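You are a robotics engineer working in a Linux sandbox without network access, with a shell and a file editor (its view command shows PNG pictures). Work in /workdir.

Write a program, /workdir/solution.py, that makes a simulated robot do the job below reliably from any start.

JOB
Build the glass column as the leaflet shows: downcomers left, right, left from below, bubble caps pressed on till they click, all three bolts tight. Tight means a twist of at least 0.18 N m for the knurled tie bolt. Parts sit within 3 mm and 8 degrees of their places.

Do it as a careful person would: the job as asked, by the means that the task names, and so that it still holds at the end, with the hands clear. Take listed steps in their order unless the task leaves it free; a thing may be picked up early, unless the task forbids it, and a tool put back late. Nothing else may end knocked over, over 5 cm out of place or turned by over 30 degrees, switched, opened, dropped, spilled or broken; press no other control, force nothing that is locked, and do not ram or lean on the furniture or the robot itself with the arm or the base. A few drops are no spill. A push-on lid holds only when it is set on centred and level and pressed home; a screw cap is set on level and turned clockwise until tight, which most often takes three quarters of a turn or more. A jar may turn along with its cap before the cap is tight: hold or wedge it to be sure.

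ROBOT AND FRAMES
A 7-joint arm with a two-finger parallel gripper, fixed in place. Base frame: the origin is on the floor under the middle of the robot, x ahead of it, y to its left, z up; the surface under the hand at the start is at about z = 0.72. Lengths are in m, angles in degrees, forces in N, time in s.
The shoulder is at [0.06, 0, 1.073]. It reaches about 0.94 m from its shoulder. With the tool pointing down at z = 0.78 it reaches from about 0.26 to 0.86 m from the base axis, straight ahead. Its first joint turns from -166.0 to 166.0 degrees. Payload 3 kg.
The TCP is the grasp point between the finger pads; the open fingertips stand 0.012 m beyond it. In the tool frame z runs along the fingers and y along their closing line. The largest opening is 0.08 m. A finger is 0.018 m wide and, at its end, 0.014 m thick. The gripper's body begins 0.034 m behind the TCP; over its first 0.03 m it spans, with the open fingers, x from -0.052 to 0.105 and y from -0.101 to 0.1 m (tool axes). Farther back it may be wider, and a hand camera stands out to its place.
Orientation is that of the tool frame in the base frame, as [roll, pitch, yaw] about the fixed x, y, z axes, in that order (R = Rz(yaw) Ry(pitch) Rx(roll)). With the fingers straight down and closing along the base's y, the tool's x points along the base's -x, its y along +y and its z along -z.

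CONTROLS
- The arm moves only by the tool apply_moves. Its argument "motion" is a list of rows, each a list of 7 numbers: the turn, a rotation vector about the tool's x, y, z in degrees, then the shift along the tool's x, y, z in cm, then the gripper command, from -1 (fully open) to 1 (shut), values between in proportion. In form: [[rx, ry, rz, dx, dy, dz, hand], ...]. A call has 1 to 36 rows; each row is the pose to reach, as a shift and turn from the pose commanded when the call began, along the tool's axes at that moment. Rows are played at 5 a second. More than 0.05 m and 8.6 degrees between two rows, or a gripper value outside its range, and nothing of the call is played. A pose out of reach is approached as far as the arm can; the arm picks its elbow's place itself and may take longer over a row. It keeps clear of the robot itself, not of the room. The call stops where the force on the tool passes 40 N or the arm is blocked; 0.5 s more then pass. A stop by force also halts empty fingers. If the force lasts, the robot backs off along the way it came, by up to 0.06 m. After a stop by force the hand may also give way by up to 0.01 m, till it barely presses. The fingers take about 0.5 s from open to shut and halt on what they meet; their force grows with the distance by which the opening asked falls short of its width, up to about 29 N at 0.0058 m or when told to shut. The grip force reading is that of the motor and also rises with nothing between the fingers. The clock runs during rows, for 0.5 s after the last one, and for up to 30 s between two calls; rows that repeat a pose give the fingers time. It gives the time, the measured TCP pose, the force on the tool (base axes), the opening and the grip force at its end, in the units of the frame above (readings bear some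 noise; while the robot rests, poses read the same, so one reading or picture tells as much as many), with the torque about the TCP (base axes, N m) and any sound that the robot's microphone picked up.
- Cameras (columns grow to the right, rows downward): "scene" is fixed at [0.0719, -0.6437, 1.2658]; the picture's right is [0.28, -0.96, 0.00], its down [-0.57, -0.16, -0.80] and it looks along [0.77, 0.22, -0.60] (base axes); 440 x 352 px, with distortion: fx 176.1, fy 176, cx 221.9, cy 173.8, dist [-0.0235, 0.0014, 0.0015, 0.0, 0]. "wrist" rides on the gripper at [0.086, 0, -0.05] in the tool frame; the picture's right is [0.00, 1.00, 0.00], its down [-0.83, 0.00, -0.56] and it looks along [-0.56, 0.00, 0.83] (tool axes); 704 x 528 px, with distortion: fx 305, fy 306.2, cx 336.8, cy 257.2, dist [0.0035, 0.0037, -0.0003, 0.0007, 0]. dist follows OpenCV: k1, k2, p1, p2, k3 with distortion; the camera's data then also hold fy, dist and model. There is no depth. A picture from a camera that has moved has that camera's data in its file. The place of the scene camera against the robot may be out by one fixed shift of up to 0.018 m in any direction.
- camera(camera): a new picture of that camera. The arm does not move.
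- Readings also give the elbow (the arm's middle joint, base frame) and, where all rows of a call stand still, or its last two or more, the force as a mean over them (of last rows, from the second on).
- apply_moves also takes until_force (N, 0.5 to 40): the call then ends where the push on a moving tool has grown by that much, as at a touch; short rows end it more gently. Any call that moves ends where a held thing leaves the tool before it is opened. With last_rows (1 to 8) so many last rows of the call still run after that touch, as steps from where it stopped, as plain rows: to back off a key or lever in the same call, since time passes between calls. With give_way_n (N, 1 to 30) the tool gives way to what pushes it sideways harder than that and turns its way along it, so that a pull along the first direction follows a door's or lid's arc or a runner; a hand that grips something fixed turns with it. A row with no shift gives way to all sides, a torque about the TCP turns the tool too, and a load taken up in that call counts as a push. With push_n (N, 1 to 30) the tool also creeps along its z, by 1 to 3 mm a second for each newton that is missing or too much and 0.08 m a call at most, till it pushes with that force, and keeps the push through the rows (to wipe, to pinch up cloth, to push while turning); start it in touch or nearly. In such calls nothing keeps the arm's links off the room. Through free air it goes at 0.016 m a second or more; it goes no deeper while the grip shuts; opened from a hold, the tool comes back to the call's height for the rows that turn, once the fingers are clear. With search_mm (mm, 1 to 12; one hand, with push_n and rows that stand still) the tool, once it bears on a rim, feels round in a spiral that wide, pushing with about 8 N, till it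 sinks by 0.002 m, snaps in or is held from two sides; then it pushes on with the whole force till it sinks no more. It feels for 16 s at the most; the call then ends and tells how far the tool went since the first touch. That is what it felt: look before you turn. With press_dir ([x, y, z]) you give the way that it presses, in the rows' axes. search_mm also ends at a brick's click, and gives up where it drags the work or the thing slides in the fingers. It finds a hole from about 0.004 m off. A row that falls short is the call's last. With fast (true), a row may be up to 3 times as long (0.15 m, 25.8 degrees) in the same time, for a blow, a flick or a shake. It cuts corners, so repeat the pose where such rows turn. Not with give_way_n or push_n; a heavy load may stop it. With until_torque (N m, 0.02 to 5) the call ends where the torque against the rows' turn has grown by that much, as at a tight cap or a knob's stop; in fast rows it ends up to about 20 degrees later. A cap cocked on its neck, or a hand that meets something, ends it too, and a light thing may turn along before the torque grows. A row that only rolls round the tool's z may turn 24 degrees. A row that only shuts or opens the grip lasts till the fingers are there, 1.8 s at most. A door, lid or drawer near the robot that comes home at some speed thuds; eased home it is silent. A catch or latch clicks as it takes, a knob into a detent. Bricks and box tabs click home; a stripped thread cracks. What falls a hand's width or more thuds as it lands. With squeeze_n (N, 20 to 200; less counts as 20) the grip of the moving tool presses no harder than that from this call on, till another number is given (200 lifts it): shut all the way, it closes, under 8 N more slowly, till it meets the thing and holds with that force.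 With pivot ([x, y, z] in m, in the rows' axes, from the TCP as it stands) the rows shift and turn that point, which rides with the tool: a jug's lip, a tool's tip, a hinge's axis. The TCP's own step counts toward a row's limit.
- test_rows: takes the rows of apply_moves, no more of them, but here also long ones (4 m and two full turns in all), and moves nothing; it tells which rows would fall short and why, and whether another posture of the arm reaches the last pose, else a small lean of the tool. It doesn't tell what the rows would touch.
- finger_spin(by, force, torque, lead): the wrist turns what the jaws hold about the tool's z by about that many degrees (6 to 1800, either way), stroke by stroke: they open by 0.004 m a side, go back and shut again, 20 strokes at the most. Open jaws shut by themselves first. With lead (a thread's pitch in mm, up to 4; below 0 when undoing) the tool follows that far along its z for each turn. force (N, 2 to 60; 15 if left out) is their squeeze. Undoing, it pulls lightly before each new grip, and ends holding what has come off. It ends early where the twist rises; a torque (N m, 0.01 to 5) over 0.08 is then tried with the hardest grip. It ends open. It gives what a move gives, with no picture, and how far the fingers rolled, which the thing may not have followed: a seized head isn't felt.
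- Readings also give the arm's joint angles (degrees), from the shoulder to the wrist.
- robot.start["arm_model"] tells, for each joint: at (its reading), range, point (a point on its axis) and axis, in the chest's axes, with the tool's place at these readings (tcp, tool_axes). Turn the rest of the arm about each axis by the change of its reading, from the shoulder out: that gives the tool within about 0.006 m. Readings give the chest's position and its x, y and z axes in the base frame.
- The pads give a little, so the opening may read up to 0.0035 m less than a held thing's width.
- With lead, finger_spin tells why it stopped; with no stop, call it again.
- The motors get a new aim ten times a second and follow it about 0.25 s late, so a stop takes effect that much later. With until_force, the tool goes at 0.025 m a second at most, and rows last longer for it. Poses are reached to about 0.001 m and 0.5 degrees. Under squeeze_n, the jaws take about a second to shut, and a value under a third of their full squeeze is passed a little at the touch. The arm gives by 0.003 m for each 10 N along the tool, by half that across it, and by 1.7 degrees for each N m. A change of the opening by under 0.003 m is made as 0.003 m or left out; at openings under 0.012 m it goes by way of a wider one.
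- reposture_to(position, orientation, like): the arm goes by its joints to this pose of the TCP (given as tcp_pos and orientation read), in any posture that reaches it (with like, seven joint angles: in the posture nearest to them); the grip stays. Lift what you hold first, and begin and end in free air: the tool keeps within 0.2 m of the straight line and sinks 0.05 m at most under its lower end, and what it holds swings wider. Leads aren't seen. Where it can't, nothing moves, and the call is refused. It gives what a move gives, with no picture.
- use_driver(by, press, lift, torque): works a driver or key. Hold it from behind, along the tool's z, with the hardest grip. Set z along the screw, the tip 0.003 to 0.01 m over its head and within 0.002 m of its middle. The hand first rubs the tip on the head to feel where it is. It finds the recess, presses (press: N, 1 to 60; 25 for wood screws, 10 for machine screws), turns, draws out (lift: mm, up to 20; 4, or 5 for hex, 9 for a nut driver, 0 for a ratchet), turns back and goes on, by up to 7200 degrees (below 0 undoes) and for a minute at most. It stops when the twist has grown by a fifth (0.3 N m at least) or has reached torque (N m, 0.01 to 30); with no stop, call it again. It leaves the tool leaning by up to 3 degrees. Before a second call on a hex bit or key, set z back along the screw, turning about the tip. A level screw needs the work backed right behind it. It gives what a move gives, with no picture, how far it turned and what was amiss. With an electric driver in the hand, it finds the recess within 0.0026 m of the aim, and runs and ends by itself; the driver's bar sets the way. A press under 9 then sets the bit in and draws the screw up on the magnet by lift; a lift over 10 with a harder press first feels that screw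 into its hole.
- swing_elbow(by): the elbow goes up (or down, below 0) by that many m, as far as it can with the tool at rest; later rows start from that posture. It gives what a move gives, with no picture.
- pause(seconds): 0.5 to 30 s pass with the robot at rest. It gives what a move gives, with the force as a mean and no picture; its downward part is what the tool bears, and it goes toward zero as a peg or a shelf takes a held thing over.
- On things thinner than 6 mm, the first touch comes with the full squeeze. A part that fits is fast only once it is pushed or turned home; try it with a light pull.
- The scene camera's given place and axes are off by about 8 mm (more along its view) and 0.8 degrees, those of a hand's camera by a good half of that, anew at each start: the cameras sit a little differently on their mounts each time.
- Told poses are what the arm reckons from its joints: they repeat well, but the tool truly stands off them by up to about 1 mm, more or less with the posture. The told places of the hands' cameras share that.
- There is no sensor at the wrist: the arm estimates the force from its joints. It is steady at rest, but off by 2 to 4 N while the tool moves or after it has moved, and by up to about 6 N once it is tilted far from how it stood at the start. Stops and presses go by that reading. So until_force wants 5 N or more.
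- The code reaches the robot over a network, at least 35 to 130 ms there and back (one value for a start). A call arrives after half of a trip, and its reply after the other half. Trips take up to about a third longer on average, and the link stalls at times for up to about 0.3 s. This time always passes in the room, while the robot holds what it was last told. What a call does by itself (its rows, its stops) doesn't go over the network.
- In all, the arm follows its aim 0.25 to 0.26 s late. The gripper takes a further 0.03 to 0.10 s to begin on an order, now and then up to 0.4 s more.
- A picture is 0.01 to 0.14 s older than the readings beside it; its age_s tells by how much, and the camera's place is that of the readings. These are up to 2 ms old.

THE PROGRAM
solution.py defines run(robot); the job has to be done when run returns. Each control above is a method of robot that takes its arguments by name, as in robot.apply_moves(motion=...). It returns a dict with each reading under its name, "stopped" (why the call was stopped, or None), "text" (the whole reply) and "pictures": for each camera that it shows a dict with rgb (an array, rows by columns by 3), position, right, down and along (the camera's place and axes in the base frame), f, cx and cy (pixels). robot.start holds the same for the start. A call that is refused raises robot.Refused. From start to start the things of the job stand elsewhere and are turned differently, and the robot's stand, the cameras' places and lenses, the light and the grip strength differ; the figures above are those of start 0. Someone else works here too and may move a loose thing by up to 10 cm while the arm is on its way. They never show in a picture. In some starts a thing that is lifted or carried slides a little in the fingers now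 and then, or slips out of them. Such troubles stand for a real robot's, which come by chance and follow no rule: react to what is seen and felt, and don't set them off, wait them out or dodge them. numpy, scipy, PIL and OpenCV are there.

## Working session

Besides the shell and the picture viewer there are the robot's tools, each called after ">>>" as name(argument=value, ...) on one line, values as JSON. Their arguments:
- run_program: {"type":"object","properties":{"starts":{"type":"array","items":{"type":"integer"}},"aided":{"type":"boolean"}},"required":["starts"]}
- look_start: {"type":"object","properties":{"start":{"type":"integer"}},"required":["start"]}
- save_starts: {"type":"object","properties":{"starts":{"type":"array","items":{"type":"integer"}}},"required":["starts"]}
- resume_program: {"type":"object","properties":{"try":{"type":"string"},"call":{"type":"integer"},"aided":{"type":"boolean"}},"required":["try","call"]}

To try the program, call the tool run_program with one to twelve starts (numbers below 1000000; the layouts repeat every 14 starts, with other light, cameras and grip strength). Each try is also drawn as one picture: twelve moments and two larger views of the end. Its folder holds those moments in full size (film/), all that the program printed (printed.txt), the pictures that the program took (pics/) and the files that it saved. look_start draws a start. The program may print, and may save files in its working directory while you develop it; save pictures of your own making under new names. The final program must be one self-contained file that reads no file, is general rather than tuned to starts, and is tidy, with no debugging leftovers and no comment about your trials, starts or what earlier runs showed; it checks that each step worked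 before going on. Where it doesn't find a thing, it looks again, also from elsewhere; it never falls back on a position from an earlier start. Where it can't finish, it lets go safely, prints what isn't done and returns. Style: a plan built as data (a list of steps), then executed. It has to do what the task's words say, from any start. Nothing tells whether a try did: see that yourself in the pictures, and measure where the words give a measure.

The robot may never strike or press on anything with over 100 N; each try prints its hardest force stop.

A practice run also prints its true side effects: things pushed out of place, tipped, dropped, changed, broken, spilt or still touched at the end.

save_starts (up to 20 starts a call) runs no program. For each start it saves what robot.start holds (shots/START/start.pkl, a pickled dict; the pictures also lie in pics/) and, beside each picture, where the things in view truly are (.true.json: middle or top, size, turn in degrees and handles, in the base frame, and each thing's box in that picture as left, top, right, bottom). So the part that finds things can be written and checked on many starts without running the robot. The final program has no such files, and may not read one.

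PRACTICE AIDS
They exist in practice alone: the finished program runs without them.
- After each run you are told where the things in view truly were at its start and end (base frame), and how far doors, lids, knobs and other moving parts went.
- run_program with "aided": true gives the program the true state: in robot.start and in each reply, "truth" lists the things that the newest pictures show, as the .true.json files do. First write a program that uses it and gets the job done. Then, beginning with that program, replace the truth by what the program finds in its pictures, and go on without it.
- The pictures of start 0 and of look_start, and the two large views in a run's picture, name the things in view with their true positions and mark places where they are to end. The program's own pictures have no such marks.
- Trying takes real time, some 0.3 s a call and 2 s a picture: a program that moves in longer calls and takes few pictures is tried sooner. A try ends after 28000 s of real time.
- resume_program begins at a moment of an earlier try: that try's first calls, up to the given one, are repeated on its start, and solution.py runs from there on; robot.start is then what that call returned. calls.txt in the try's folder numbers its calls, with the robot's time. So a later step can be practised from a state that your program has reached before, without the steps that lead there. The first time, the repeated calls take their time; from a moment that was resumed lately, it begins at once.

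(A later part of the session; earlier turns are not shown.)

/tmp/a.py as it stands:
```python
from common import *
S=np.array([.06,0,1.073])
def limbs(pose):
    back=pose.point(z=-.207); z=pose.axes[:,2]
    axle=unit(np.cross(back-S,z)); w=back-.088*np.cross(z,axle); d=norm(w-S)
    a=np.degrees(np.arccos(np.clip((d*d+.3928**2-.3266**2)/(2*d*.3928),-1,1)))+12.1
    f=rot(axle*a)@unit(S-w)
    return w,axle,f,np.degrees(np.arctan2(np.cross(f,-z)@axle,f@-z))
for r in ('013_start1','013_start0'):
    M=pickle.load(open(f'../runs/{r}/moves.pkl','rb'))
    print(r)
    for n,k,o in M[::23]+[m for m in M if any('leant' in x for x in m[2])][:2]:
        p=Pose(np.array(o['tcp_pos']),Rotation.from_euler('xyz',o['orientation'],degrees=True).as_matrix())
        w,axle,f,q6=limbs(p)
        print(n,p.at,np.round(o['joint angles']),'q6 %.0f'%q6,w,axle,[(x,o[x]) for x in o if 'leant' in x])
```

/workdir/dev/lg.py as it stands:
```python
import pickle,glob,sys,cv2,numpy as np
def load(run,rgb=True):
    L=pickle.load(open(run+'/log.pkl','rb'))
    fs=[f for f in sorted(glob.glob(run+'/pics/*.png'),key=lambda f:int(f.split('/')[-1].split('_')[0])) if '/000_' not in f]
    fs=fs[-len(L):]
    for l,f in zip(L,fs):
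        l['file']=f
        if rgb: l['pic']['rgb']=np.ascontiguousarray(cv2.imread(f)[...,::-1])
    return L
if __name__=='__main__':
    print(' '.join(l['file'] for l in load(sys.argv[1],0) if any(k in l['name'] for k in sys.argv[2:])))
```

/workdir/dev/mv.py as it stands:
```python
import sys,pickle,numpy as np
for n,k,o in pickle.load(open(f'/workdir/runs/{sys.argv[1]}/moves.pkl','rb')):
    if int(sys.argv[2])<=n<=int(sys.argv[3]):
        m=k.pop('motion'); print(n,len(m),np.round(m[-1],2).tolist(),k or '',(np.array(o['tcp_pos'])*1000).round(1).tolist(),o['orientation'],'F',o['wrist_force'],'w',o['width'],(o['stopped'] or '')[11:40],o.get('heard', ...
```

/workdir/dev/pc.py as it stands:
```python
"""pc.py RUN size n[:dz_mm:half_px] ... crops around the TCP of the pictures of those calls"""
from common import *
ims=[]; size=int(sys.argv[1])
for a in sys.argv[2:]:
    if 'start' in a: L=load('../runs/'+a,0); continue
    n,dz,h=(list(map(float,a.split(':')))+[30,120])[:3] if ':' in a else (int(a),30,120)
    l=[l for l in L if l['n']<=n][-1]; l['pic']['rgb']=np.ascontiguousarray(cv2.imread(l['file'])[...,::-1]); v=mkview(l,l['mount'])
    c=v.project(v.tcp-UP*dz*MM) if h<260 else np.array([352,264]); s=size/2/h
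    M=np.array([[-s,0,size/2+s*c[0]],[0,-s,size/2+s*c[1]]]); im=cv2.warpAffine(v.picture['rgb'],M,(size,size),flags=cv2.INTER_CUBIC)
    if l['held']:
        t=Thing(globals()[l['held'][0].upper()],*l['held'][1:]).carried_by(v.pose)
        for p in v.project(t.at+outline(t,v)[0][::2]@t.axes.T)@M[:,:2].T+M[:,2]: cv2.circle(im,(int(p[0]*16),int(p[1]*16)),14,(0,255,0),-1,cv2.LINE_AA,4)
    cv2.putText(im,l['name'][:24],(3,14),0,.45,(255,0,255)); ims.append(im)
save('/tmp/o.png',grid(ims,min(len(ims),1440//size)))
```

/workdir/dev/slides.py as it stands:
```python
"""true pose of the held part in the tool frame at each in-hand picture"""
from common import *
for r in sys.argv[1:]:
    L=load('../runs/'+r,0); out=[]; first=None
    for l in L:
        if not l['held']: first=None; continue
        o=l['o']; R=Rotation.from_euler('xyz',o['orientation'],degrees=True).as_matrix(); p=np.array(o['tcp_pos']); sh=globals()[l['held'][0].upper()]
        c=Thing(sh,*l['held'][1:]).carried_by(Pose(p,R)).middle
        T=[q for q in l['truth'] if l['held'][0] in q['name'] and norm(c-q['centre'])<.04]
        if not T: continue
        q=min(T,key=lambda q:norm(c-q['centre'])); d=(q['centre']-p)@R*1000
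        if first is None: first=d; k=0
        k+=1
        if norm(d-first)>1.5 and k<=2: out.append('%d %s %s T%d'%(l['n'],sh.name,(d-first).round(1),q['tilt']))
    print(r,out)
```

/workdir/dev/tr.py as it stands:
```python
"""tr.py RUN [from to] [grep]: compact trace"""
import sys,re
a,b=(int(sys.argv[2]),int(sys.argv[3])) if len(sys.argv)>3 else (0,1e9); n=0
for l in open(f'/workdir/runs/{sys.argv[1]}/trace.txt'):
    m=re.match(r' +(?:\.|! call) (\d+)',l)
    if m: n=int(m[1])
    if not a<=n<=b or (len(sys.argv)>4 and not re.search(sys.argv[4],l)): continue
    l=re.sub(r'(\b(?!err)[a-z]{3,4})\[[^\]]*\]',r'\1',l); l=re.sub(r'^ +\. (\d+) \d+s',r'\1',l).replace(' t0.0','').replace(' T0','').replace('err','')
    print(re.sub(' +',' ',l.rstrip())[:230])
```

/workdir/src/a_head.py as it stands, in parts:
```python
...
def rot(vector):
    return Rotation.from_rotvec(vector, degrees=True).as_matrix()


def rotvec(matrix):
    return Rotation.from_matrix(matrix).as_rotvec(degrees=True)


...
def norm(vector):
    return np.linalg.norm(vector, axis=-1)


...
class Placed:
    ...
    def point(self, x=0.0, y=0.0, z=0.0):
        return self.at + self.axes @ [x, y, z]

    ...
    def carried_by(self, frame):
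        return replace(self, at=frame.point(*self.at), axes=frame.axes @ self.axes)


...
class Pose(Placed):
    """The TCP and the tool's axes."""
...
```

```bash
cd /workdir/dev; echo $PYTHONPATH; python - < /tmp/a.py; cat > moved.py <<'E'
"""moved.py RUN...: changes of true poses between pictures, for things not near the hand"""
import sys,pickle,numpy as np
for r in sys.argv[1:]:
    L=pickle.load(open(f'/workdir/runs/{r}/log.pkl','rb')); seen=[]
    print(r)
    for l in L:
        for t in l['truth']:
            c=np.array(t['centre'])
            if not any(s[0]==t['name'] and np.linalg.norm(s[1]-c)<.004 for s in seen):
                seen.append((t['name'],c))
                if l['n']>32 and c[2]<.762 and np.linalg.norm(c-l['o']['tcp_pos'])>.025: print('  ',l['n'],l['name'],t['name'],t['centre'],t['tilt'])
E
python moved.py 013_start{0,1,9,12}; python - <<'E'
import pickle
L=pickle.load(open('/workdir/runs/013_start0/log.pkl','rb'))
print(L[20]['truth'][0])
for l in L:
    if l['n']<170: print(l['n'],[tuple(t['centre']) for t in l['truth'] if 'glass' in t['name']])
E
```

```text
013_start1
2 [0.58 0.11 1.11] [ 29.  -4. -17. 117.  -1.  67.  12.] q6 67 [0.5  0.09 1.32] [-0.2   0.98 -0.  ] []
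41 [0.64 0.11 0.8 ] [ 21.  31.  -9. 122.  24.  22. -54.] q6 20 [0.53 0.08 1.  ] [-0.14  0.99  0.09] []
75 [ 0.59 -0.1   0.77] [  6.  32. -14. 126.  19.  24. -83.] q6 22 [ 0.51 -0.08  0.98] [ 0.18  0.98 -0.  ] []
106 [0.64 0.11 0.81] [ 19.  31.  -8. 118.   7.  32. -84.] q6 32 [0.55 0.09 1.02] [-0.19  0.98 -0.  ] []
141 [0.64 0.11 0.86] [ 22.  26. -12. 119.   9.  36. -55.] q6 36 [0.55 0.09 1.06] [-0.19  0.98  0.  ] []
175 [0.64 0.11 0.88] [ 58.  36. -44. 112.  -4.  50. -69.] q6 50 [0.56 0.19 1.07] [-0.32  0.83 -0.46] []
206 [0.64 0.11 0.87] [ 50.  34. -47. 116.  61.  55.  55.] q6 34 [0.55 0.03 1.06] [-0.04  0.93  0.37] []
240 [0.64 0.13 0.91] [ 40.  22. -29. 117.  15.  44. -87.] q6 43 [0.56 0.11 1.12] [-0.21  0.98 -0.  ] []
276 [ 0.75 -0.01  0.8 ] [  10.   42.  -10.  110.    1.    7. -163.] q6 7 [0.59 0.   0.96] [-0.03  0.99 -0.11] []
315 [ 0.75 -0.01  0.89] [  12.   31.  -14.  116.  -10.    6. -153.] q6 5 [0.57 0.01 1.03] [-0.03  0.99 -0.16] []
347 [0.64 0.11 0.91] [ 62.  34. -48. 112.  -4.  53. -70.] q6 53 [0.56 0.19 1.1 ] [-0.29  0.84 -0.46] []
382 [ 0.6  -0.05  0.97] [ 50.  25. -60. 113.  20.  71. -20.] q6 68 [ 0.57 -0.04  1.2 ] [ 0.09  1.   -0.02] []
415 [0.64 0.11 0.93] [ 52.  25. -44. 116.  21.  50. -33.] q6 47 [0.56 0.1  1.14] [-0.19  0.98 -0.02] []
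448 [ 0.77 -0.05  0.91] [ 19.  42. -30.  86.  22.  58. -91.] q6 56 [ 0.68 -0.04  1.12] [ 0.07  1.   -0.02] []
479 [0.62 0.15 1.09] [ 36.   5. -22. 110.   3.  66. -92.] q6 66 [0.54 0.13 1.3 ] [-0.27  0.96  0.02] []
510 [0.48 0.15 0.98] [ 33. -11. -14. 145.  -3.  46. -83.] q6 46 [0.4  0.12 1.19] [-0.33  0.94  0.  ] []
273 [ 0.75 -0.01  0.76] [   9.   48.   -9.  107.    2.    4. -163.] q6 4 [0.59 0.   0.92] [-0.04  0.99 -0.12] [('the forearm leant on something, up to 17 N', '')]
274 [ 0.75 -0.01  0.76] [   9.   47.  -10.  107.    2.    5. -163.] q6 5 [0.59 0.   0.92] [-0.04  0.99 -0.12] [('the forearm leant on something, up to 19 N', '')]
013_start0
2 [ 0.53 -0.3   1.09] [  7.   1. -40. 114.   1.  65.  11.] q6 65 [ 0.45 -0.25  1.3 ] [0.54 0.84 0.  ] []
40 [ 0.33 -0.35  0.78] [  16.  -98. -125.  150. -164.   45. -124.] q6 -66 [ 0.23 -0.17  0.87] [0.82 0.16 0.55] []
75 [ 0.56 -0.34  0.81] [  92.  -56. -121.  110.  -61.   54.  -13.] q6 34 [ 0.49 -0.29  1.02] [ 0.56  0.83 -0.  ] []
110 [ 0.58 -0.33  0.81] [  93.  -59. -120.  108.  -64.   56.  -41.] q6 34 [ 0.5  -0.28  1.02] [ 0.53  0.85 -0.  ] []
142 [ 0.84 -0.05  0.79] [ 149.  -83. -117.   52.  -66.   74.  -90.] q6 59 [ 0.75 -0.05  1.  ] [0.07 1.   0.  ] []
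179 [ 0.62 -0.3   0.87] [  93.  -70. -104.  102.  -72.   74.  -21.] q6 43 [ 0.55 -0.26  1.08] [ 0.47  0.88 -0.  ] []
213 [ 0.55 -0.35  0.85] [  81.  -70. -104.  110.  -75.   71.  -40.] q6 37 [ 0.48 -0.3   1.05] [ 0.58  0.81 -0.  ] []
246 [ 0.56 -0.34  0.86] [  83.  -67. -104.  109.  -73.   72.  -39.] q6 39 [ 0.49 -0.29  1.07] [ 0.55  0.84 -0.04] []
276 [ 0.46 -0.24  0.75] [  76.  -66. -114.  132.  -88.   58.  -24.] q6 14 [ 0.39 -0.19  0.96] [ 0.49  0.87 -0.03] []
311 [ 0.46 -0.24  0.78] [  84.  -44. -124.  136.  -68.   38.   -0.] q6 16 [ 0.38 -0.2   0.99] [0.52 0.85 0.01] []
342 [ 0.8  -0.15  0.98] [ 131.  -61. -112.   73.  -70.   78.  -97.] q6 55 [ 0.7  -0.09  1.17] [ 0.17  0.96 -0.21] []
013_start0
   61 61 sight glass [0.775, -0.043, 0.749] 0
   283 283 bubble cap [0.461, -0.244, 0.729] 0
   293 293 bubble cap [0.462, -0.24, 0.729] 0
013_start1
   279 279 bubble cap [0.753, -0.01, 0.741] 0
   507 507 knurled tie bolt [0.515, 0.08, 0.735] 82
013_start9
   33 33 column kit board [0.481, -0.467, 0.748] 0
   47 47 dial thermometer [0.331, -0.346, 0.739] 0
013_start12
   393 393 three-lobed head flange [0.458, 0.112, 0.738] 0
   428 428 sight glass [0.826, 0.237, 0.761] 87
   428 428 knurled tie bolt [0.699, 0.058, 0.755] 97
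{'name': 'sight glass', 'centre': [0.933, -0.145, 0.749], 'size': [0.061, 0.061, 0.034], 'yaw': -14.0, 'tilt': 0, 'foot_top_z': [0.732, 0.766]}
1 [(0.933, -0.145, 0.749), (0.845, -0.237, 0.749), (0.841, -0.054, 0.749), (0.765, -0.115, 0.749)]
4 [(0.933, -0.145, 0.749), (0.845, -0.237, 0.749), (0.841, -0.054, 0.749), (0.765, -0.115, 0.749)]
6 [(0.933, -0.145, 0.749), (0.845, -0.237, 0.749), (0.841, -0.054, 0.749), (0.765, -0.115, 0.749)]
8 [(0.933, -0.145, 0.749), (0.845, -0.237, 0.749), (0.841, -0.054, 0.749), (0.765, -0.115, 0.749)]
11 [(0.933, -0.145, 0.749), (0.845, -0.237, 0.749), (0.841, -0.054, 0.749), (0.765, -0.115, 0.749)]
13 [(0.933, -0.145, 0.749), (0.845, -0.237, 0.749), (0.841, -0.054, 0.749), (0.765, -0.115, 0.749)]
16 [(0.933, -0.145, 0.749), (0.845, -0.237, 0.749), (0.841, -0.054, 0.749), (0.765, -0.115, 0.749)]
18 [(0.933, -0.145, 0.749), (0.845, -0.237, 0.749), (0.841, -0.054, 0.749), (0.765, -0.115, 0.749)]
20 [(0.933, -0.145, 0.749), (0.845, -0.237, 0.749), (0.841, -0.054, 0.749), (0.765, -0.115, 0.749)]
23 [(0.933, -0.145, 0.749), (0.845, -0.237, 0.749), (0.841, -0.054, 0.749), (0.765, -0.115, 0.749)]
25 [(0.933, -0.145, 0.749), (0.845, -0.237, 0.749), (0.841, -0.054, 0.749), (0.765, -0.115, 0.749)]
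27 [(0.933, -0.145, 0.749), (0.845, -0.237, 0.749), (0.841, -0.054, 0.749), (0.765, -0.115, 0.749)]
29 [(0.933, -0.145, 0.749), (0.845, -0.237, 0.749), (0.841, -0.054, 0.749), (0.765, -0.115, 0.749)]
31 [(0.933, -0.145, 0.749), (0.845, -0.237, 0.749), (0.841, -0.054, 0.749), (0.765, -0.115, 0.749)]
34 [(0.933, -0.145, 0.749), (0.845, -0.237, 0.749), (0.841, -0.054, 0.749), (0.765, -0.115, 0.749)]
36 [(0.933, -0.145, 0.749), (0.845, -0.237, 0.749), (0.841, -0.054, 0.749), (0.765, -0.115, 0.749)]
44 [(0.933, -0.145, 0.749), (0.845, -0.237, 0.749), (0.841, -0.054, 0.749), (0.765, -0.115, 0.749)]
46 [(0.933, -0.145, 0.749), (0.845, -0.237, 0.749), (0.841, -0.054, 0.749), (0.765, -0.115, 0.749)]
48 [(0.933, -0.145, 0.749), (0.845, -0.237, 0.749), (0.841, -0.054, 0.749), (0.765, -0.115, 0.749)]
51 [(0.933, -0.145, 0.749), (0.845, -0.237, 0.749), (0.841, -0.054, 0.749), (0.765, -0.115, 0.749)]
53 [(0.933, -0.145, 0.749), (0.845, -0.237, 0.749), (0.841, -0.054, 0.749), (0.765, -0.115, 0.749)]
55 [(0.933, -0.145, 0.749), (0.845, -0.237, 0.749), (0.841, -0.054, 0.749), (0.765, -0.115, 0.749)]
57 [(0.933, -0.145, 0.749), (0.845, -0.237, 0.749), (0.841, -0.054, 0.749), (0.765, -0.115, 0.749)]
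59 [(0.933, -0.145, 0.749), (0.845, -0.237, 0.749), (0.841, -0.054, 0.749), (0.765, -0.115, 0.749)]
61 [(0.933, -0.145, 0.749), (0.845, -0.237, 0.749), (0.775, -0.043, 0.749), (0.765, -0.115, 0.749)]
63 [(0.933, -0.145, 0.749), (0.845, -0.237, 0.749), (0.775, -0.043, 0.749), (0.765, -0.115, 0.749)]
68 [(0.933, -0.145, 0.749), (0.845, -0.237, 0.749), (0.775, -0.043, 0.749), (0.765, -0.114, 0.774)]
70 [(0.933, -0.145, 0.749), (0.845, -0.237, 0.749), (0.775, -0.043, 0.749), (0.565, -0.339, 0.786)]
76 [(0.933, -0.145, 0.749), (0.845, -0.237, 0.749), (0.775, -0.043, 0.749), (0.566, -0.339, 0.769)]
78 [(0.933, -0.145, 0.749), (0.845, -0.237, 0.749), (0.775, -0.043, 0.749), (0.566, -0.339, 0.769)]
80 [(0.933, -0.145, 0.749), (0.845, -0.237, 0.749), (0.775, -0.043, 0.749), (0.566, -0.339, 0.769)]
82 [(0.933, -0.145, 0.749), (0.845, -0.237, 0.749), (0.775, -0.043, 0.749), (0.566, -0.339, 0.769)]
87 [(0.933, -0.145, 0.749), (0.845, -0.237, 0.749), (0.775, -0.043, 0.749), (0.566, -0.339, 0.769)]
89 [(0.933, -0.145, 0.749), (0.845, -0.237, 0.749), (0.775, -0.043, 0.749), (0.566, -0.339, 0.769)]
94 [(0.933, -0.145, 0.749), (0.845, -0.237, 0.749), (0.775, -0.043, 0.749), (0.566, -0.339, 0.769)]
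96 [(0.933, -0.145, 0.749), (0.845, -0.237, 0.749), (0.775, -0.043, 0.749), (0.566, -0.339, 0.769)]
98 [(0.933, -0.145, 0.749), (0.845, -0.237, 0.749), (0.775, -0.043, 0.749), (0.566, -0.339, 0.769)]
100 [(0.933, -0.145, 0.749), (0.845, -0.237, 0.749), (0.775, -0.043, 0.749), (0.566, -0.339, 0.769)]
105 [(0.933, -0.145, 0.749), (0.845, -0.237, 0.749), (0.775, -0.043, 0.749), (0.566, -0.339, 0.769)]
107 [(0.933, -0.145, 0.749), (0.845, -0.237, 0.749), (0.775, -0.043, 0.749), (0.566, -0.339, 0.769)]
112 [(0.933, -0.145, 0.749), (0.845, -0.237, 0.749), (0.775, -0.043, 0.749), (0.565, -0.339, 0.769)]
114 [(0.933, -0.145, 0.749), (0.845, -0.237, 0.749), (0.775, -0.043, 0.749), (0.565, -0.339, 0.769)]
116 [(0.933, -0.145, 0.749), (0.845, -0.237, 0.749), (0.775, -0.043, 0.749), (0.565, -0.339, 0.769)]
118 [(0.933, -0.145, 0.749), (0.845, -0.237, 0.749), (0.775, -0.043, 0.749), (0.565, -0.339, 0.769)]
123 [(0.933, -0.145, 0.749), (0.845, -0.237, 0.749), (0.775, -0.043, 0.749), (0.565, -0.339, 0.769)]
125 [(0.933, -0.145, 0.749), (0.845, -0.237, 0.749), (0.775, -0.043, 0.749), (0.565, -0.339, 0.769)]
137 [(0.933, -0.145, 0.749), (0.845, -0.237, 0.749), (0.775, -0.043, 0.749), (0.565, -0.339, 0.769)]
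139 [(0.933, -0.145, 0.749), (0.845, -0.237, 0.749), (0.775, -0.043, 0.749), (0.565, -0.339, 0.769)]
141 [(0.933, -0.145, 0.749), (0.845, -0.237, 0.749), (0.775, -0.043, 0.749), (0.565, -0.339, 0.769)]
143 [(0.933, -0.145, 0.749), (0.845, -0.237, 0.749), (0.775, -0.043, 0.749), (0.565, -0.339, 0.769)]
146 [(0.933, -0.145, 0.749), (0.845, -0.237, 0.749), (0.775, -0.043, 0.749), (0.565, -0.339, 0.769)]
148 [(0.933, -0.145, 0.749), (0.845, -0.237, 0.749), (0.775, -0.043, 0.749), (0.565, -0.339, 0.769)]
150 [(0.933, -0.145, 0.749), (0.845, -0.237, 0.749), (0.775, -0.043, 0.749), (0.565, -0.339, 0.769)]
153 [(0.933, -0.145, 0.749), (0.845, -0.237, 0.749), (0.775, -0.043, 0.749), (0.565, -0.339, 0.769)]
155 [(0.933, -0.145, 0.749), (0.845, -0.237, 0.749), (0.775, -0.043, 0.749), (0.565, -0.339, 0.769)]
157 [(0.933, -0.145, 0.749), (0.845, -0.237, 0.749), (0.775, -0.043, 0.749), (0.565, -0.339, 0.769)]
159 [(0.933, -0.145, 0.749), (0.845, -0.237, 0.749), (0.775, -0.043, 0.749), (0.565, -0.339, 0.769)]
161 [(0.933, -0.145, 0.749), (0.845, -0.237, 0.749), (0.775, -0.043, 0.749), (0.565, -0.339, 0.769)]
163 [(0.933, -0.145, 0.749), (0.845, -0.237, 0.749), (0.775, -0.043, 0.749), (0.565, -0.339, 0.769)]
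165 [(0.933, -0.145, 0.749), (0.845, -0.237, 0.749), (0.775, -0.043, 0.749), (0.565, -0.339, 0.769)]
```

```bash
cd /workdir/dev; python mv.py 013_start0 284 290; python mv.py 013_start0 311 318; python tr.py 013_start0 221 283 | cut -c1-200 | head -24; python slides.py 013_start{0,1,9,12} | cut -c1-900
```

```text
284 3 [-0.07, -0.01, -0.01, -0.01, -6.0, 2.03, 0.0]  [465.2, -240.2, 777.7] [-179.5, 0.3, 150.7] F [0.2, -0.5, 0.9] w 0.0402  
286 7 [-0.41, 0.24, -29.97, 0.23, -0.51, 0.12, 0.25]  [460.7, -243.8, 776.6] [-179.9, 0.1, -179.2] F [0.5, -0.4, 0.9] w 0.03  
287 8 [0.0, 0.0, 0.0, -0.0, 0.0, 3.0, 0.25] {'until_force': 8} [460.7, -243.5, 746.5] [-179.9, 0.1, -179.2] F [0.1, -0.4, 0.7] w 0.03  
288 2 [0.0, 0.0, 0.0, 0.0, 0.0, 0.0, 1.0]  [460.3, -243.6, 750.4] [-179.9, 0.1, -179.2] F [-1.8, -1.2, 2.0] w 0.0 row 2: the held thing left th 
289 2 [0.0, 0.0, 0.0, 0.0, 0.0, 0.0, 0.25]  [460.4, -243.6, 750.3] [-179.9, 0.1, -179.2] F [-1.3, -1.4, 0.8] w 0.03  
290 4 [0.0, 0.0, 0.0, -0.01, -0.01, -3.5, 0.25]  [460.7, -243.6, 785.0] [-179.9, 0.1, -179.2] F [0.8, -0.7, 1.1] w 0.03  
311 3 [0.04, -0.01, 0.03, 0.02, -6.02, 2.0, 0.0]  [460.7, -238.9, 781.2] [179.6, 0.6, -165.0] F [3.2, 1.0, 0.2] w 0.0399  
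313 5 [0.39, 0.58, 14.99, -0.0, -0.01, 0.47, 0.25]  [460.9, -239.2, 776.7] [-180.0, -0.1, 179.9] F [0.0, -0.5, 1.2] w 0.03  
314 8 [0.0, 0.0, 0.0, 0.0, -0.0, 3.0, 0.25] {'until_force': 8} [460.9, -238.8, 746.3] [-179.9, -0.1, 179.9] F [0.6, -1.2, 0.5] w 0.03  
315 2 [0.0, 0.0, 0.0, 0.0, 0.0, 0.0, 1.0]  [460.8, -238.8, 746.3] [-179.9, -0.1, 179.9] F [0.7, -1.3, 0.5] w 0.0189  
316 4 [0.0, 0.0, 0.0, -0.0, 0.0, -2.5, 1.0]  [460.5, -239.2, 771.3] [-180.0, -0.1, 179.9] F [0.4, -0.6, -0.3] w 0.0189  
318 14 [0.41, 0.93, -45.41, -10.32, -9.94, -10.74, 1.0]  [564.0, -338.7, 878.6] [-180.0, -1.0, -134.7] F [0.9, 0.7, -0.2] w 0.0189  
221 examined cap s66 t7.7 [-1.2,0.9,0.9];
221 way 4.39 h-60 l8 h45 l-0
226 in hand cap s66 t7.6 [-0.7,1.0,0.9]; cap s30 t7.6 [-0.7,1.0,0.9]; cap s57 t9.8 [1.2,-2.2,-1.0];
228 in hand cap s57 t0.1 [2.0,1.0,-1.3] T10; cap s20 t0.1 [2.0,1.1,-1.3] T10; cap s31 t0.3 [2.1,1.2,-1.0] T10;
230 lowered [ 0.33 -0.48 12.35] [1.5 0.7 0.4]
232 in hand cap s57 t0.1 [1.0,1.2,-2.3] T7; cap s7 t0.1 [1.0,1.2,-2.3] T7; cap s26 t0.4 [1.5,1.8,-2.2] T7;
234 lowered [ 0.83 -0.28 12.45] [ 1.4 -0.3 0.6]
236 in hand cap s57 t0.1 [1.2,0.9,-1.6] T7; cap s10 t0.1 [1.2,0.9,-1.6] T7; cap s27 t0.1 [1.2,1.0,-0.8] T7;
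238 lowered [ 0.73 0.22 12.15] [-1.5 0.6 0.3]
240 in hand cap s57 t0.1 [1.5,1.4,-2.5] T7; cap s15 t0.1 [1.5,1.4,-2.5] T7; cap s27 t1.2 [1.6,1.5,-1.8] T7;
242 lowered [ 0.23 0.12 12.15] [ 1.3 -1.3 2.1]
244 in hand cap s57 t0.1 [2.0,1.6,-1.8] T7; cap s15 t0.1 [2.0,1.6,-1.8] T7; cap s31 t0.5 [2.0,1.7,-1.2] T7;
246 lowered [ 1.23 0.42 12.25] [1. 1.7 1.3]
248 in hand cap s57 t0.1 [1.4,1.8,-1.4] T7; cap s10 t0.1 [1.4,1.8,-1.4] T7; cap s28 t0.6 [1.5,1.9,-0.8] T7;
250 lowered [ 1.03 0.22 12.35] [-0.9 -0.7 1.8]
252 in hand cap s57 t0.1 [1.5,1.5,-1.5] T7; cap s7 t0.1 [1.5,1.5,-1.5] T7; cap s24 t0.1 [1.3,1.3,-0.3] T7;
254 lowered [ 1.23 0.62 12.05] [ 1.9 -0.6 2.3]
256 in hand cap s57 t0.1 [1.1,1.5,-1.6] T7; cap s18 t0.1 [1.1,1.6,-1.6] T7; cap s26 t1.0 [1.9,2.3,-1.7] T7;
258 lowered [ 0.63 0.42 11.95] [0.7 0.6 1.9]
260 in hand cap s57 t0.1 [1.6,1.9,-2.3] T6; cap s23 t0.1 [1.6,1.9,-2.3] T6; cap s34 t1.1 [1.5,1.8,-1.3] T6;
262 lowered [ 1.03 1.02 12.15] [-0.5 -0.1 2.6]
264 in hand cap s57 t0.1 [1.6,1.0,-2.5] T7; cap s12 t0.1 [1.6,1.0,-2.5] T7; cap s27 t0.2 [1.5,1.0,-1.5] T7;
266 lowered [ 1.33 1.22 12.35] [ 0.3 -1.1 3. ]
268 in hand cap s57 t0.1 [1.7,1.5,-2.0] T7; cap s10 t0.1 [1.7,1.5,-2.0] T7; cap s28 t1.0 [1.8,1.7,-1.6] T7;
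013_start0 []
013_start1 []
013_start9 ['299 cap [-0.7 -0.9  3.4] T0']
013_start12 []
```

```bash
cd /workdir/dev; python tr.py 013_start1 385 520 'placed|lowered|exam|^ *[a-z!]' | cut -c1-130 | head -42; python tr.py 013_start12 335 430 'placed|lowered|exam|^ *[a-z!]' | cut -c1-130 | head -30
```

```text
389 examined flan s91 [-0.1,0.5,0.4] y0/-90;
398 lowered [ 0.5 -0.13 5.27] [-1.4 -2.2 0.4]
402 lowered [ 0.1 -0.73 4.57] [-1. 0.5 1.4]
406 lowered [ 0.5 -0.83 5.27] [-2.2 -0.8 4.3]
410 lowered [ 0.1 -0.43 4.77] [0. 0.4 0.2]
414 lowered [ 0.55 -0.26 1.73] [1. 0.8 8. ]
420 placed flan s91 [-0.4,-0.3,0.2] y-1/-91; [-0.41 -0.93 0.07] -1.45
fit bolt 1
424 examined bolt s74 t1.2 [-1.7,-0.4,0.7] y-0/-90;
435 lowered [ 0.04 -0.28 -0.17] [-0.8 1.4 5.5]
441 placed bolt s49 t1.5 [-1.9,-0.1,0.9] T1 y0/-62; [-4.55 -0.46 -0.06] 0.01
fit bolt 2
445 examined bolt s70 t1.4 [-0.5,-2.1,0.6] y-0/-90;
454 lowered [ 1.5 -0.15 154.54] [-2.9 0. 3.2]
458 lowered [ 1.8 0.75 154.34] [0.4 1.5 2.8]
462 lowered [ 2.6 0.75 154.14] [ 0.8 -1. 4.9]
466 lowered [ 1.3 -0.35 154.34] [-2.1 -0.1 2.8]
470 lowered [ 1.2 -0.27 154.03] [1.2 0.3 3.6]
474 lowered [ 1.5 -0.07 154.63] [0.2 0.3 4.2]
478 lowered [ 1.3 0.13 154.73] [-1.1 1.4 3.1]
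482 lowered [ 1.6 -0.78 154.13] [-1.6 -0.7 3.2]
486 lowered [ 1.6 -0.58 153.73] [-0.2 0.2 3.2]
490 lowered [ 2.2 -0.87 153.63] [1. 1.3 3. ]
494 lowered [ 2.9 -0.77 154.23] [-0.4 -1.4 5.4]
498 lowered [ 0.4 0.13 154.43] [ 0.4 -1.4 2.4]
 the bolt does not go into its place
503 lowered [0.05 0.18 0.93] [1.3 0. 0.6]
 ! call 504 None {'heard': 'thud'} [0.4796, 0.1495, 0.9015] [-0.3, 0.2, 0.5] 0.0357
fit bolt 2
509 examined bolt s13 t4.4 [-36.4,72.4,92.8] T82 y30/-42;
 the bolt is no longer where it was
fit bolt 2
340 lowered [0.66 0.33 6.07] [-0.9 -0.6 0.5]
344 lowered [0.37 0.08 6.78] [-0.9 0. 1.6]
348 lowered [ 0.57 -0.62 6.88] [-0.3 0.2 1.6]
352 lowered [ 0.77 -0.32 6.68] [-0.3 -0.1 1.9]
356 lowered [0.97 0.18 6.28] [-0.6 0.5 2.8]
360 lowered [0.77 0.38 5.98] [-0.9 -0.2 2.2]
364 lowered [ 1.27 -0.02 6.58] [-0.3 0.3 1.7]
368 lowered [ 1.07 -0.13 6.68] [0.5 0.5 0.4]
372 lowered [ 1.57 -0.03 6.78] [-0.3 -0.2 3.2]
376 lowered [1.07 0.08 5.78] [0. 0.1 1.5]
380 lowered [0.87 0.68 5.88] [-0.3 1.6 1.3]
384 lowered [1.37 0.48 6.78] [-1.3 -0.4 0.7]
 the flange does not go into its place
389 lowered [1.85 0.57 2.44] [0. 0.4 0.2]
fit flange
395 examined flan s92 [0.9,-0.9,0.2] y2/-88;
404 lowered [ 1.12 -0.1 1.45] [-0.4 -1.5 5.6]
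410 placed flan s87 [0.5,-1.2,0.3] y0/-90; [2.61 0.84 0.32] 0.28
fit bolt 1
414 examined bolt s71 t1.1 [-0.5,-1.8,0.4] y-0/-90;
425 lowered [ 0.99 0.03 -1.14] [-0.8 -0.8 1.6]
430 placed bolt s22 t3.4 [-7.6,50.8,77.3] T97 y-0/33; [-6.48 -1.19 -2.86] -0.02
fit bolt 2
```

```bash
cd /workdir/dev; python mv.py 013_start12 413 426 | cut -c1-200; python - <<'E'
import pickle
L=pickle.load(open('/workdir/runs/013_start12/log.pkl','rb'))
for l in L:
    if 405<l['n']<430: print(l['n'],l['o']['tcp_pos'],[(t['name'][-5:],tuple(t['centre']),t['tilt']) for t in l['truth'] if 'flange' in t['name'] or 'bolt' in t['name']])
E
```

```text
413 3 [-0.04, -0.01, 0.03, 7.02, 0.0, 1.93, 0.0]  [770.0, -136.5, 950.5] [-180.0, 0.8, -149.9] F [1.7, 0.8, 0.1] w 0.0403  
415 4 [-0.03, 1.9, 0.04, -0.1, -0.01, 0.82, 0.1]  [771.5, -136.2, 943.0] [180.0, -1.1, -149.9] F [0.2, 0.8, 1.1] w 0.0364  
416 8 [0.0, 0.0, 0.0, -0.06, -0.01, 3.0, 0.1] {'until_force': 8} [771.4, -135.7, 912.9] [180.0, -1.1, -149.9] F [0.5, 0.1, -0.6] w 0.0364  
417 2 [0.0, 0.0, 0.0, 0.0, 0.0, 0.0, 1.0]  [771.4, -135.8, 913.1] [-179.9, -1.1, -149.9] F [0.8, 0.0, -0.4] w 0.0252  
418 6 [0.0, 0.0, 0.0, 0.1, 0.01, -5.0, 1.0]  [771.4, -135.2, 963.0] [180.0, -1.1, -149.9] F [0.6, 0.0, 0.1] w 0.0252  
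420 15 [-0.26, 0.29, 15.02, -6.07, 24.89, -13.31, 1.0]  [702.0, 111.2, 1095.0] [179.9, -1.6, -165.1] F [1.1, 0.7, -0.9] w 0.0252  
422 2 [0.03, -0.05, -0.03, 0.01, 0.0, 0.81, 1.0]  [702.1, 111.4, 1087.5] [179.8, -1.6, -165.1] F [0.8, 0.4, -1.3] w 0.0252  
423 8 [0.0, 0.0, 0.0, -0.0, -0.0, 1.2, 1.0] {'until_force': 8} [702.1, 111.1, 1076.5] [179.9, -1.4, -165.1] F [0.1, 1.2, 2.9] w 0.0252  
424 9 [0.0, 0.0, 0.0, 0.0, 0.0, 14.2, 1.0] {'until_force': 8} [698.6, 110.3, 932.8] [179.8, -1.5, -165.1] F [0.4, 0.7, -0.7] w 0.0252  
425 5 [0.0, 0.0, 0.0, -0.0, -0.0, 0.7, 1.0] {'until_force': 8} [698.5, 110.2, 925.7] [179.8, -1.5, -165.1] F [0.3, -0.1, 0.7] w 0.0252  
426 2 [0.0, 0.0, 0.0, 0.0, 0.0, 0.0, 0.1]  [698.5, 110.1, 925.8] [179.9, -1.5, -165.1] F [0.2, -0.1, 1.5] w 0.036  
408 [0.6437, 0.1109, 0.958] [('lange', (0.657, 0.111, 0.91), 0), (' bolt', (0.77, -0.05, 0.821), 0), (' bolt', (0.77, -0.135, 0.821), 0)]
410 [0.6786, 0.1716, 0.9774] [('lange', (0.657, 0.111, 0.91), 0), (' bolt', (0.77, -0.05, 0.821), 0), (' bolt', (0.77, -0.135, 0.821), 0)]
412 [0.8307, -0.1018, 0.9711] [('lange', (0.657, 0.111, 0.91), 0), (' bolt', (0.77, -0.05, 0.821), 0), (' bolt', (0.77, -0.135, 0.821), 0)]
414 [0.77, -0.1365, 0.9505] [('lange', (0.657, 0.111, 0.91), 0), (' bolt', (0.77, -0.05, 0.821), 0), (' bolt', (0.77, -0.135, 0.821), 0)]
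419 [0.7714, -0.1352, 0.963] [('lange', (0.657, 0.111, 0.91), 0), (' bolt', (0.77, -0.05, 0.821), 0), (' bolt', (0.77, -0.135, 0.871), 0)]
421 [0.702, 0.1112, 1.095] [('lange', (0.657, 0.111, 0.91), 0), (' bolt', (0.77, -0.05, 0.821), 0), (' bolt', (0.7, 0.112, 1.004), 1)]
428 [0.698, 0.1098, 0.9607] [('lange', (0.78, 0.145, 0.763), 134), (' bolt', (0.77, -0.05, 0.821), 0), (' bolt', (0.699, 0.058, 0.755), 97)]
```

```bash
cd /workdir/dev; python - <<'E'
from common import *
M=pickle.load(open('../runs/013_start12/moves.pkl','rb'))
P=lambda o:Pose(np.array(o['tcp_pos']),Rotation.from_euler('xyz',o['orientation'],degrees=True).as_matrix())
c=None
for n,k,o in M:
    p=P(o)
    if o['stopped'] or c is None:
        if n>402: print(n,'stop',o['stopped'])
        c=p; continue
    r=np.array(k['motion'][-1]); c=Pose(r[3:6]/100,rot(r[:3])).carried_by(c)
    if 404<n<432 or 31<n<62: print(n,len(k['motion']),r[:6].round(1),'dp',((p.at-c.at)*1000).round(1),'dr',rotvec(p.axes@c.axes.T).round(2),'tip',((p.point(z=.18)-c.point(z=.18))*1000).round(1))
E
python pc.py 600 013_start12 421:170:60 421:0:352
```

```text
32 23 [  6.  -14.5 -44.9 -15.1  64.   12.4] dp [ 1.6 -0.5  1.1] dr [ 0.06  0.14 -0.35] tip [ 1.1 -0.4  1.1]
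34 3 [ 0. -0. -0.  7. -0.  2.] dp [ 0.6 -0.1  1. ] dr [ 0.11 -0.19 -0.36] tip [1.1 0.2 1. ]
36 4 [-0.2  0.3 -0.  -0.   0.   0.5] dp [ 0.3 -0.2  0.5] dr [ 0.17 -0.34 -0.38] tip [1.4 0.4 0.5]
37 8 [ 0.  0.  0.  0. -0.  3.] dp [1.1 0.4 0.5] dr [ 0.17 -0.34 -0.38] tip [2.2 0.9 0.5]
38 2 [0. 0. 0. 0. 0. 0.] dp [1.1 0.5 0.7] dr [ 0.39  0.01 -0.38] tip [1.1 1.7 0.7]
39 4 [ 0.   0.   0.  -0.   0.  -2.5] dp [ 1.2 -0.2  0.7] dr [ 0.39  0.01 -0.38] tip [1.2 1.1 0.7]
41 12 [  0.1   0.1  15.2  20.8 -17.3  -1.2] dp [-0.4 -0.3  0. ] dr [-0.09  0.08 -0.22] tip [-0.7 -0.6  0. ]
43 2 [-0.1 -0.1  0.   0.   0.   0.8] dp [-0.  -0.1  0.1] dr [ 0.29 -0.09 -0.28] tip [0.3 0.8 0.1]
44 7 [0. 0. 0. 0. 0. 1.] dp [-0.9  0.5  1.1] dr [ 0.41  0.1  -0.18] tip [-1.2  1.8  1.1]
45 2 [0. 0. 0. 0. 0. 0.] dp [-1.   0.5  1.1] dr [ 0.38 -0.04 -0.18] tip [-0.9  1.7  1.1]
46 4 [ 0.   0.   0.   0.   0.  -3.5] dp [-0.3 -0.1  0.1] dr [ 0.29 -0.09 -0.18] tip [-0.   0.8  0.1]
48 3 [ 0.  0.  0. -7.  0. -2.] dp [-0.3  0.1 -0.4] dr [ 0.33  0.05 -0.18] tip [-0.5  1.1 -0.4]
50 19 [   1.7    0.7 -148.5    7.8   12.9    0. ] dp [-0.2  0.1  0. ] dr [ 0.23 -0.25 -0.38] tip [0.6 0.8 0. ]
51 8 [  1.1   0.3 -39.1  -3.5  -1.8   1. ] dp [ 0.5  0.8 -0.2] dr [ 0.22 -0.05 -0.2 ] tip [ 0.6  1.5 -0.2]
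53 3 [-0.   0.   0.   6.9  0.   2.2] dp [-0.2  0.2  0.3] dr [ 0.22 -0.04 -0.18] tip [-0.1  0.8  0.3]
55 21 [ -2.1  -0.7 142.4   0.   -0.    0.6] dp [0.6 0.2 0.8] dr [ 0.22 -0.06 -0.4 ] tip [0.7 0.9 0.8]
56 8 [0. 0. 0. 0. 0. 3.] dp [0.6 0.2 0.1] dr [ 0.22 -0.06 -0.4 ] tip [0.8 0.9 0.1]
57 2 [0. 0. 0. 0. 0. 0.] dp [0.5 0.4 0.3] dr [ 0.22 -0.06 -0.4 ] tip [0.7 1.1 0.3]
58 4 [ 0.   0.   0.  -0.  -0.  -2.5] dp [0.1 0.5 0.8] dr [ 0.12 -0.03 -0.4 ] tip [0.2 0.9 0.8]
60 11 [-0.  -0.   0.2 15.2 -9.2 -3.4] dp [-0.1 -0.2  0. ] dr [ 0.09 -0.02 -0.15] tip [0.  0.1 0. ]
405 2 [ 0.   0.   0.   0.   0.  -0.2] dp [0.2 0.3 0.1] dr [0.06 0.06 0.09] tip [0.  0.5 0.1]
406 2 [0. 0. 0. 0. 0. 0.] dp [0.2 0.3 0.2] dr [0.06 0.06 0.09] tip [0.  0.5 0.2]
407 4 [ 0.   0.   0.   0.   0.  -3.5] dp [-0.1  0.4 -0.2] dr [-0.02  0.11  0.09] tip [-0.4  0.4 -0.2]
409 3 [ 0.  0.  0. -7.  0. -2.] dp [-0.4  0.6 -0.9] dr [0.03 0.19 0.09] tip [-1.   0.7 -0.9]
411 11 [  0.1  -0.9  29.9  16.  -26.9   0.7] dp [-0.3  0.6  0.1] dr [-0.16  0.05  0.18] tip [-0.4  0.1  0.1]
413 3 [-0.  -0.   0.   7.   0.   1.9] dp [-0.3  0.7 -0.2] dr [-0.16 -0.05  0.21] tip [-0.2  0.2 -0.2]
415 4 [-0.   1.9  0.  -0.1 -0.   0.8] dp [0.2 0.5 0.5] dr [-0.19 -0.06  0.25] tip [ 0.4 -0.1  0.5]
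416 8 [ 0.   0.   0.  -0.1 -0.   3. ] dp [0.  1.  0.4] dr [-0.19 -0.06  0.25] tip [0.2 0.4 0.4]
417 2 [0. 0. 0. 0. 0. 0.] dp [0.  0.9 0.6] dr [-0.27 -0.11  0.25] tip [ 0.4 -0.   0.6]
418 6 [ 0.   0.   0.   0.1  0.  -5. ] dp [0.1 1.5 0.5] dr [-0.19 -0.06  0.25] tip [0.3 0.9 0.5]
420 15 [ -0.3   0.3  15.   -6.1  24.9 -13.3] dp [-0.4  1.  -0.3] dr [-0.08  0.19  0.07] tip [-1.   0.7 -0.3]
422 2 [ 0.  -0.1 -0.   0.   0.   0.8] dp [-0.   1.2  0.3] dr [0.02 0.27 0.03] tip [-0.9  1.3  0.3]
423 8 [ 0.   0.   0.  -0.  -0.   1.2] dp [0.3 1.  1.3] dr [-0.02  0.05  0.04] tip [0.1 0.9 1.3]
424 9 [ 0.   0.   0.   0.   0.  14.2] dp [ 0.1  0.8 -0.5] dr [0.05 0.17 0.03] tip [-0.5  0.9 -0.5]
425 5 [ 0.   0.   0.  -0.  -0.   0.7] dp [ 0.1  0.7 -0.6] dr [0.05 0.17 0.03] tip [-0.5  0.8 -0.6]
426 2 [0. 0. 0. 0. 0. 0.] dp [ 0.1  0.6 -0.5] dr [-0.05  0.15  0.04] tip [-0.4  0.4 -0.5]
427 4 [ 0.   0.   0.   0.1  0.  -3.5] dp [-0.4  0.4 -0.6] dr [-0.07  0.24  0.04] tip [-1.1  0.1 -0.6]
429 3 [ 0.   0.   0.  -6.9  0.  -2.2] dp [ 0.6  0.8 -0.6] dr [-0.07  0.24  0.04] tip [-0.2  0.6 -0.6]
431 11 [  0.5  -2.  -60.1   0.6 -11.4   1.3] dp [ 0.   0.5 -0.5] dr [-0.33 -0.15  0.18] tip [ 0.5 -0.5 -0.5]
445 stop stopped in row 5: the force on the tool changed by as much as was asked; the commanded pose now lies on the row's line, as far along as the tool got
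```

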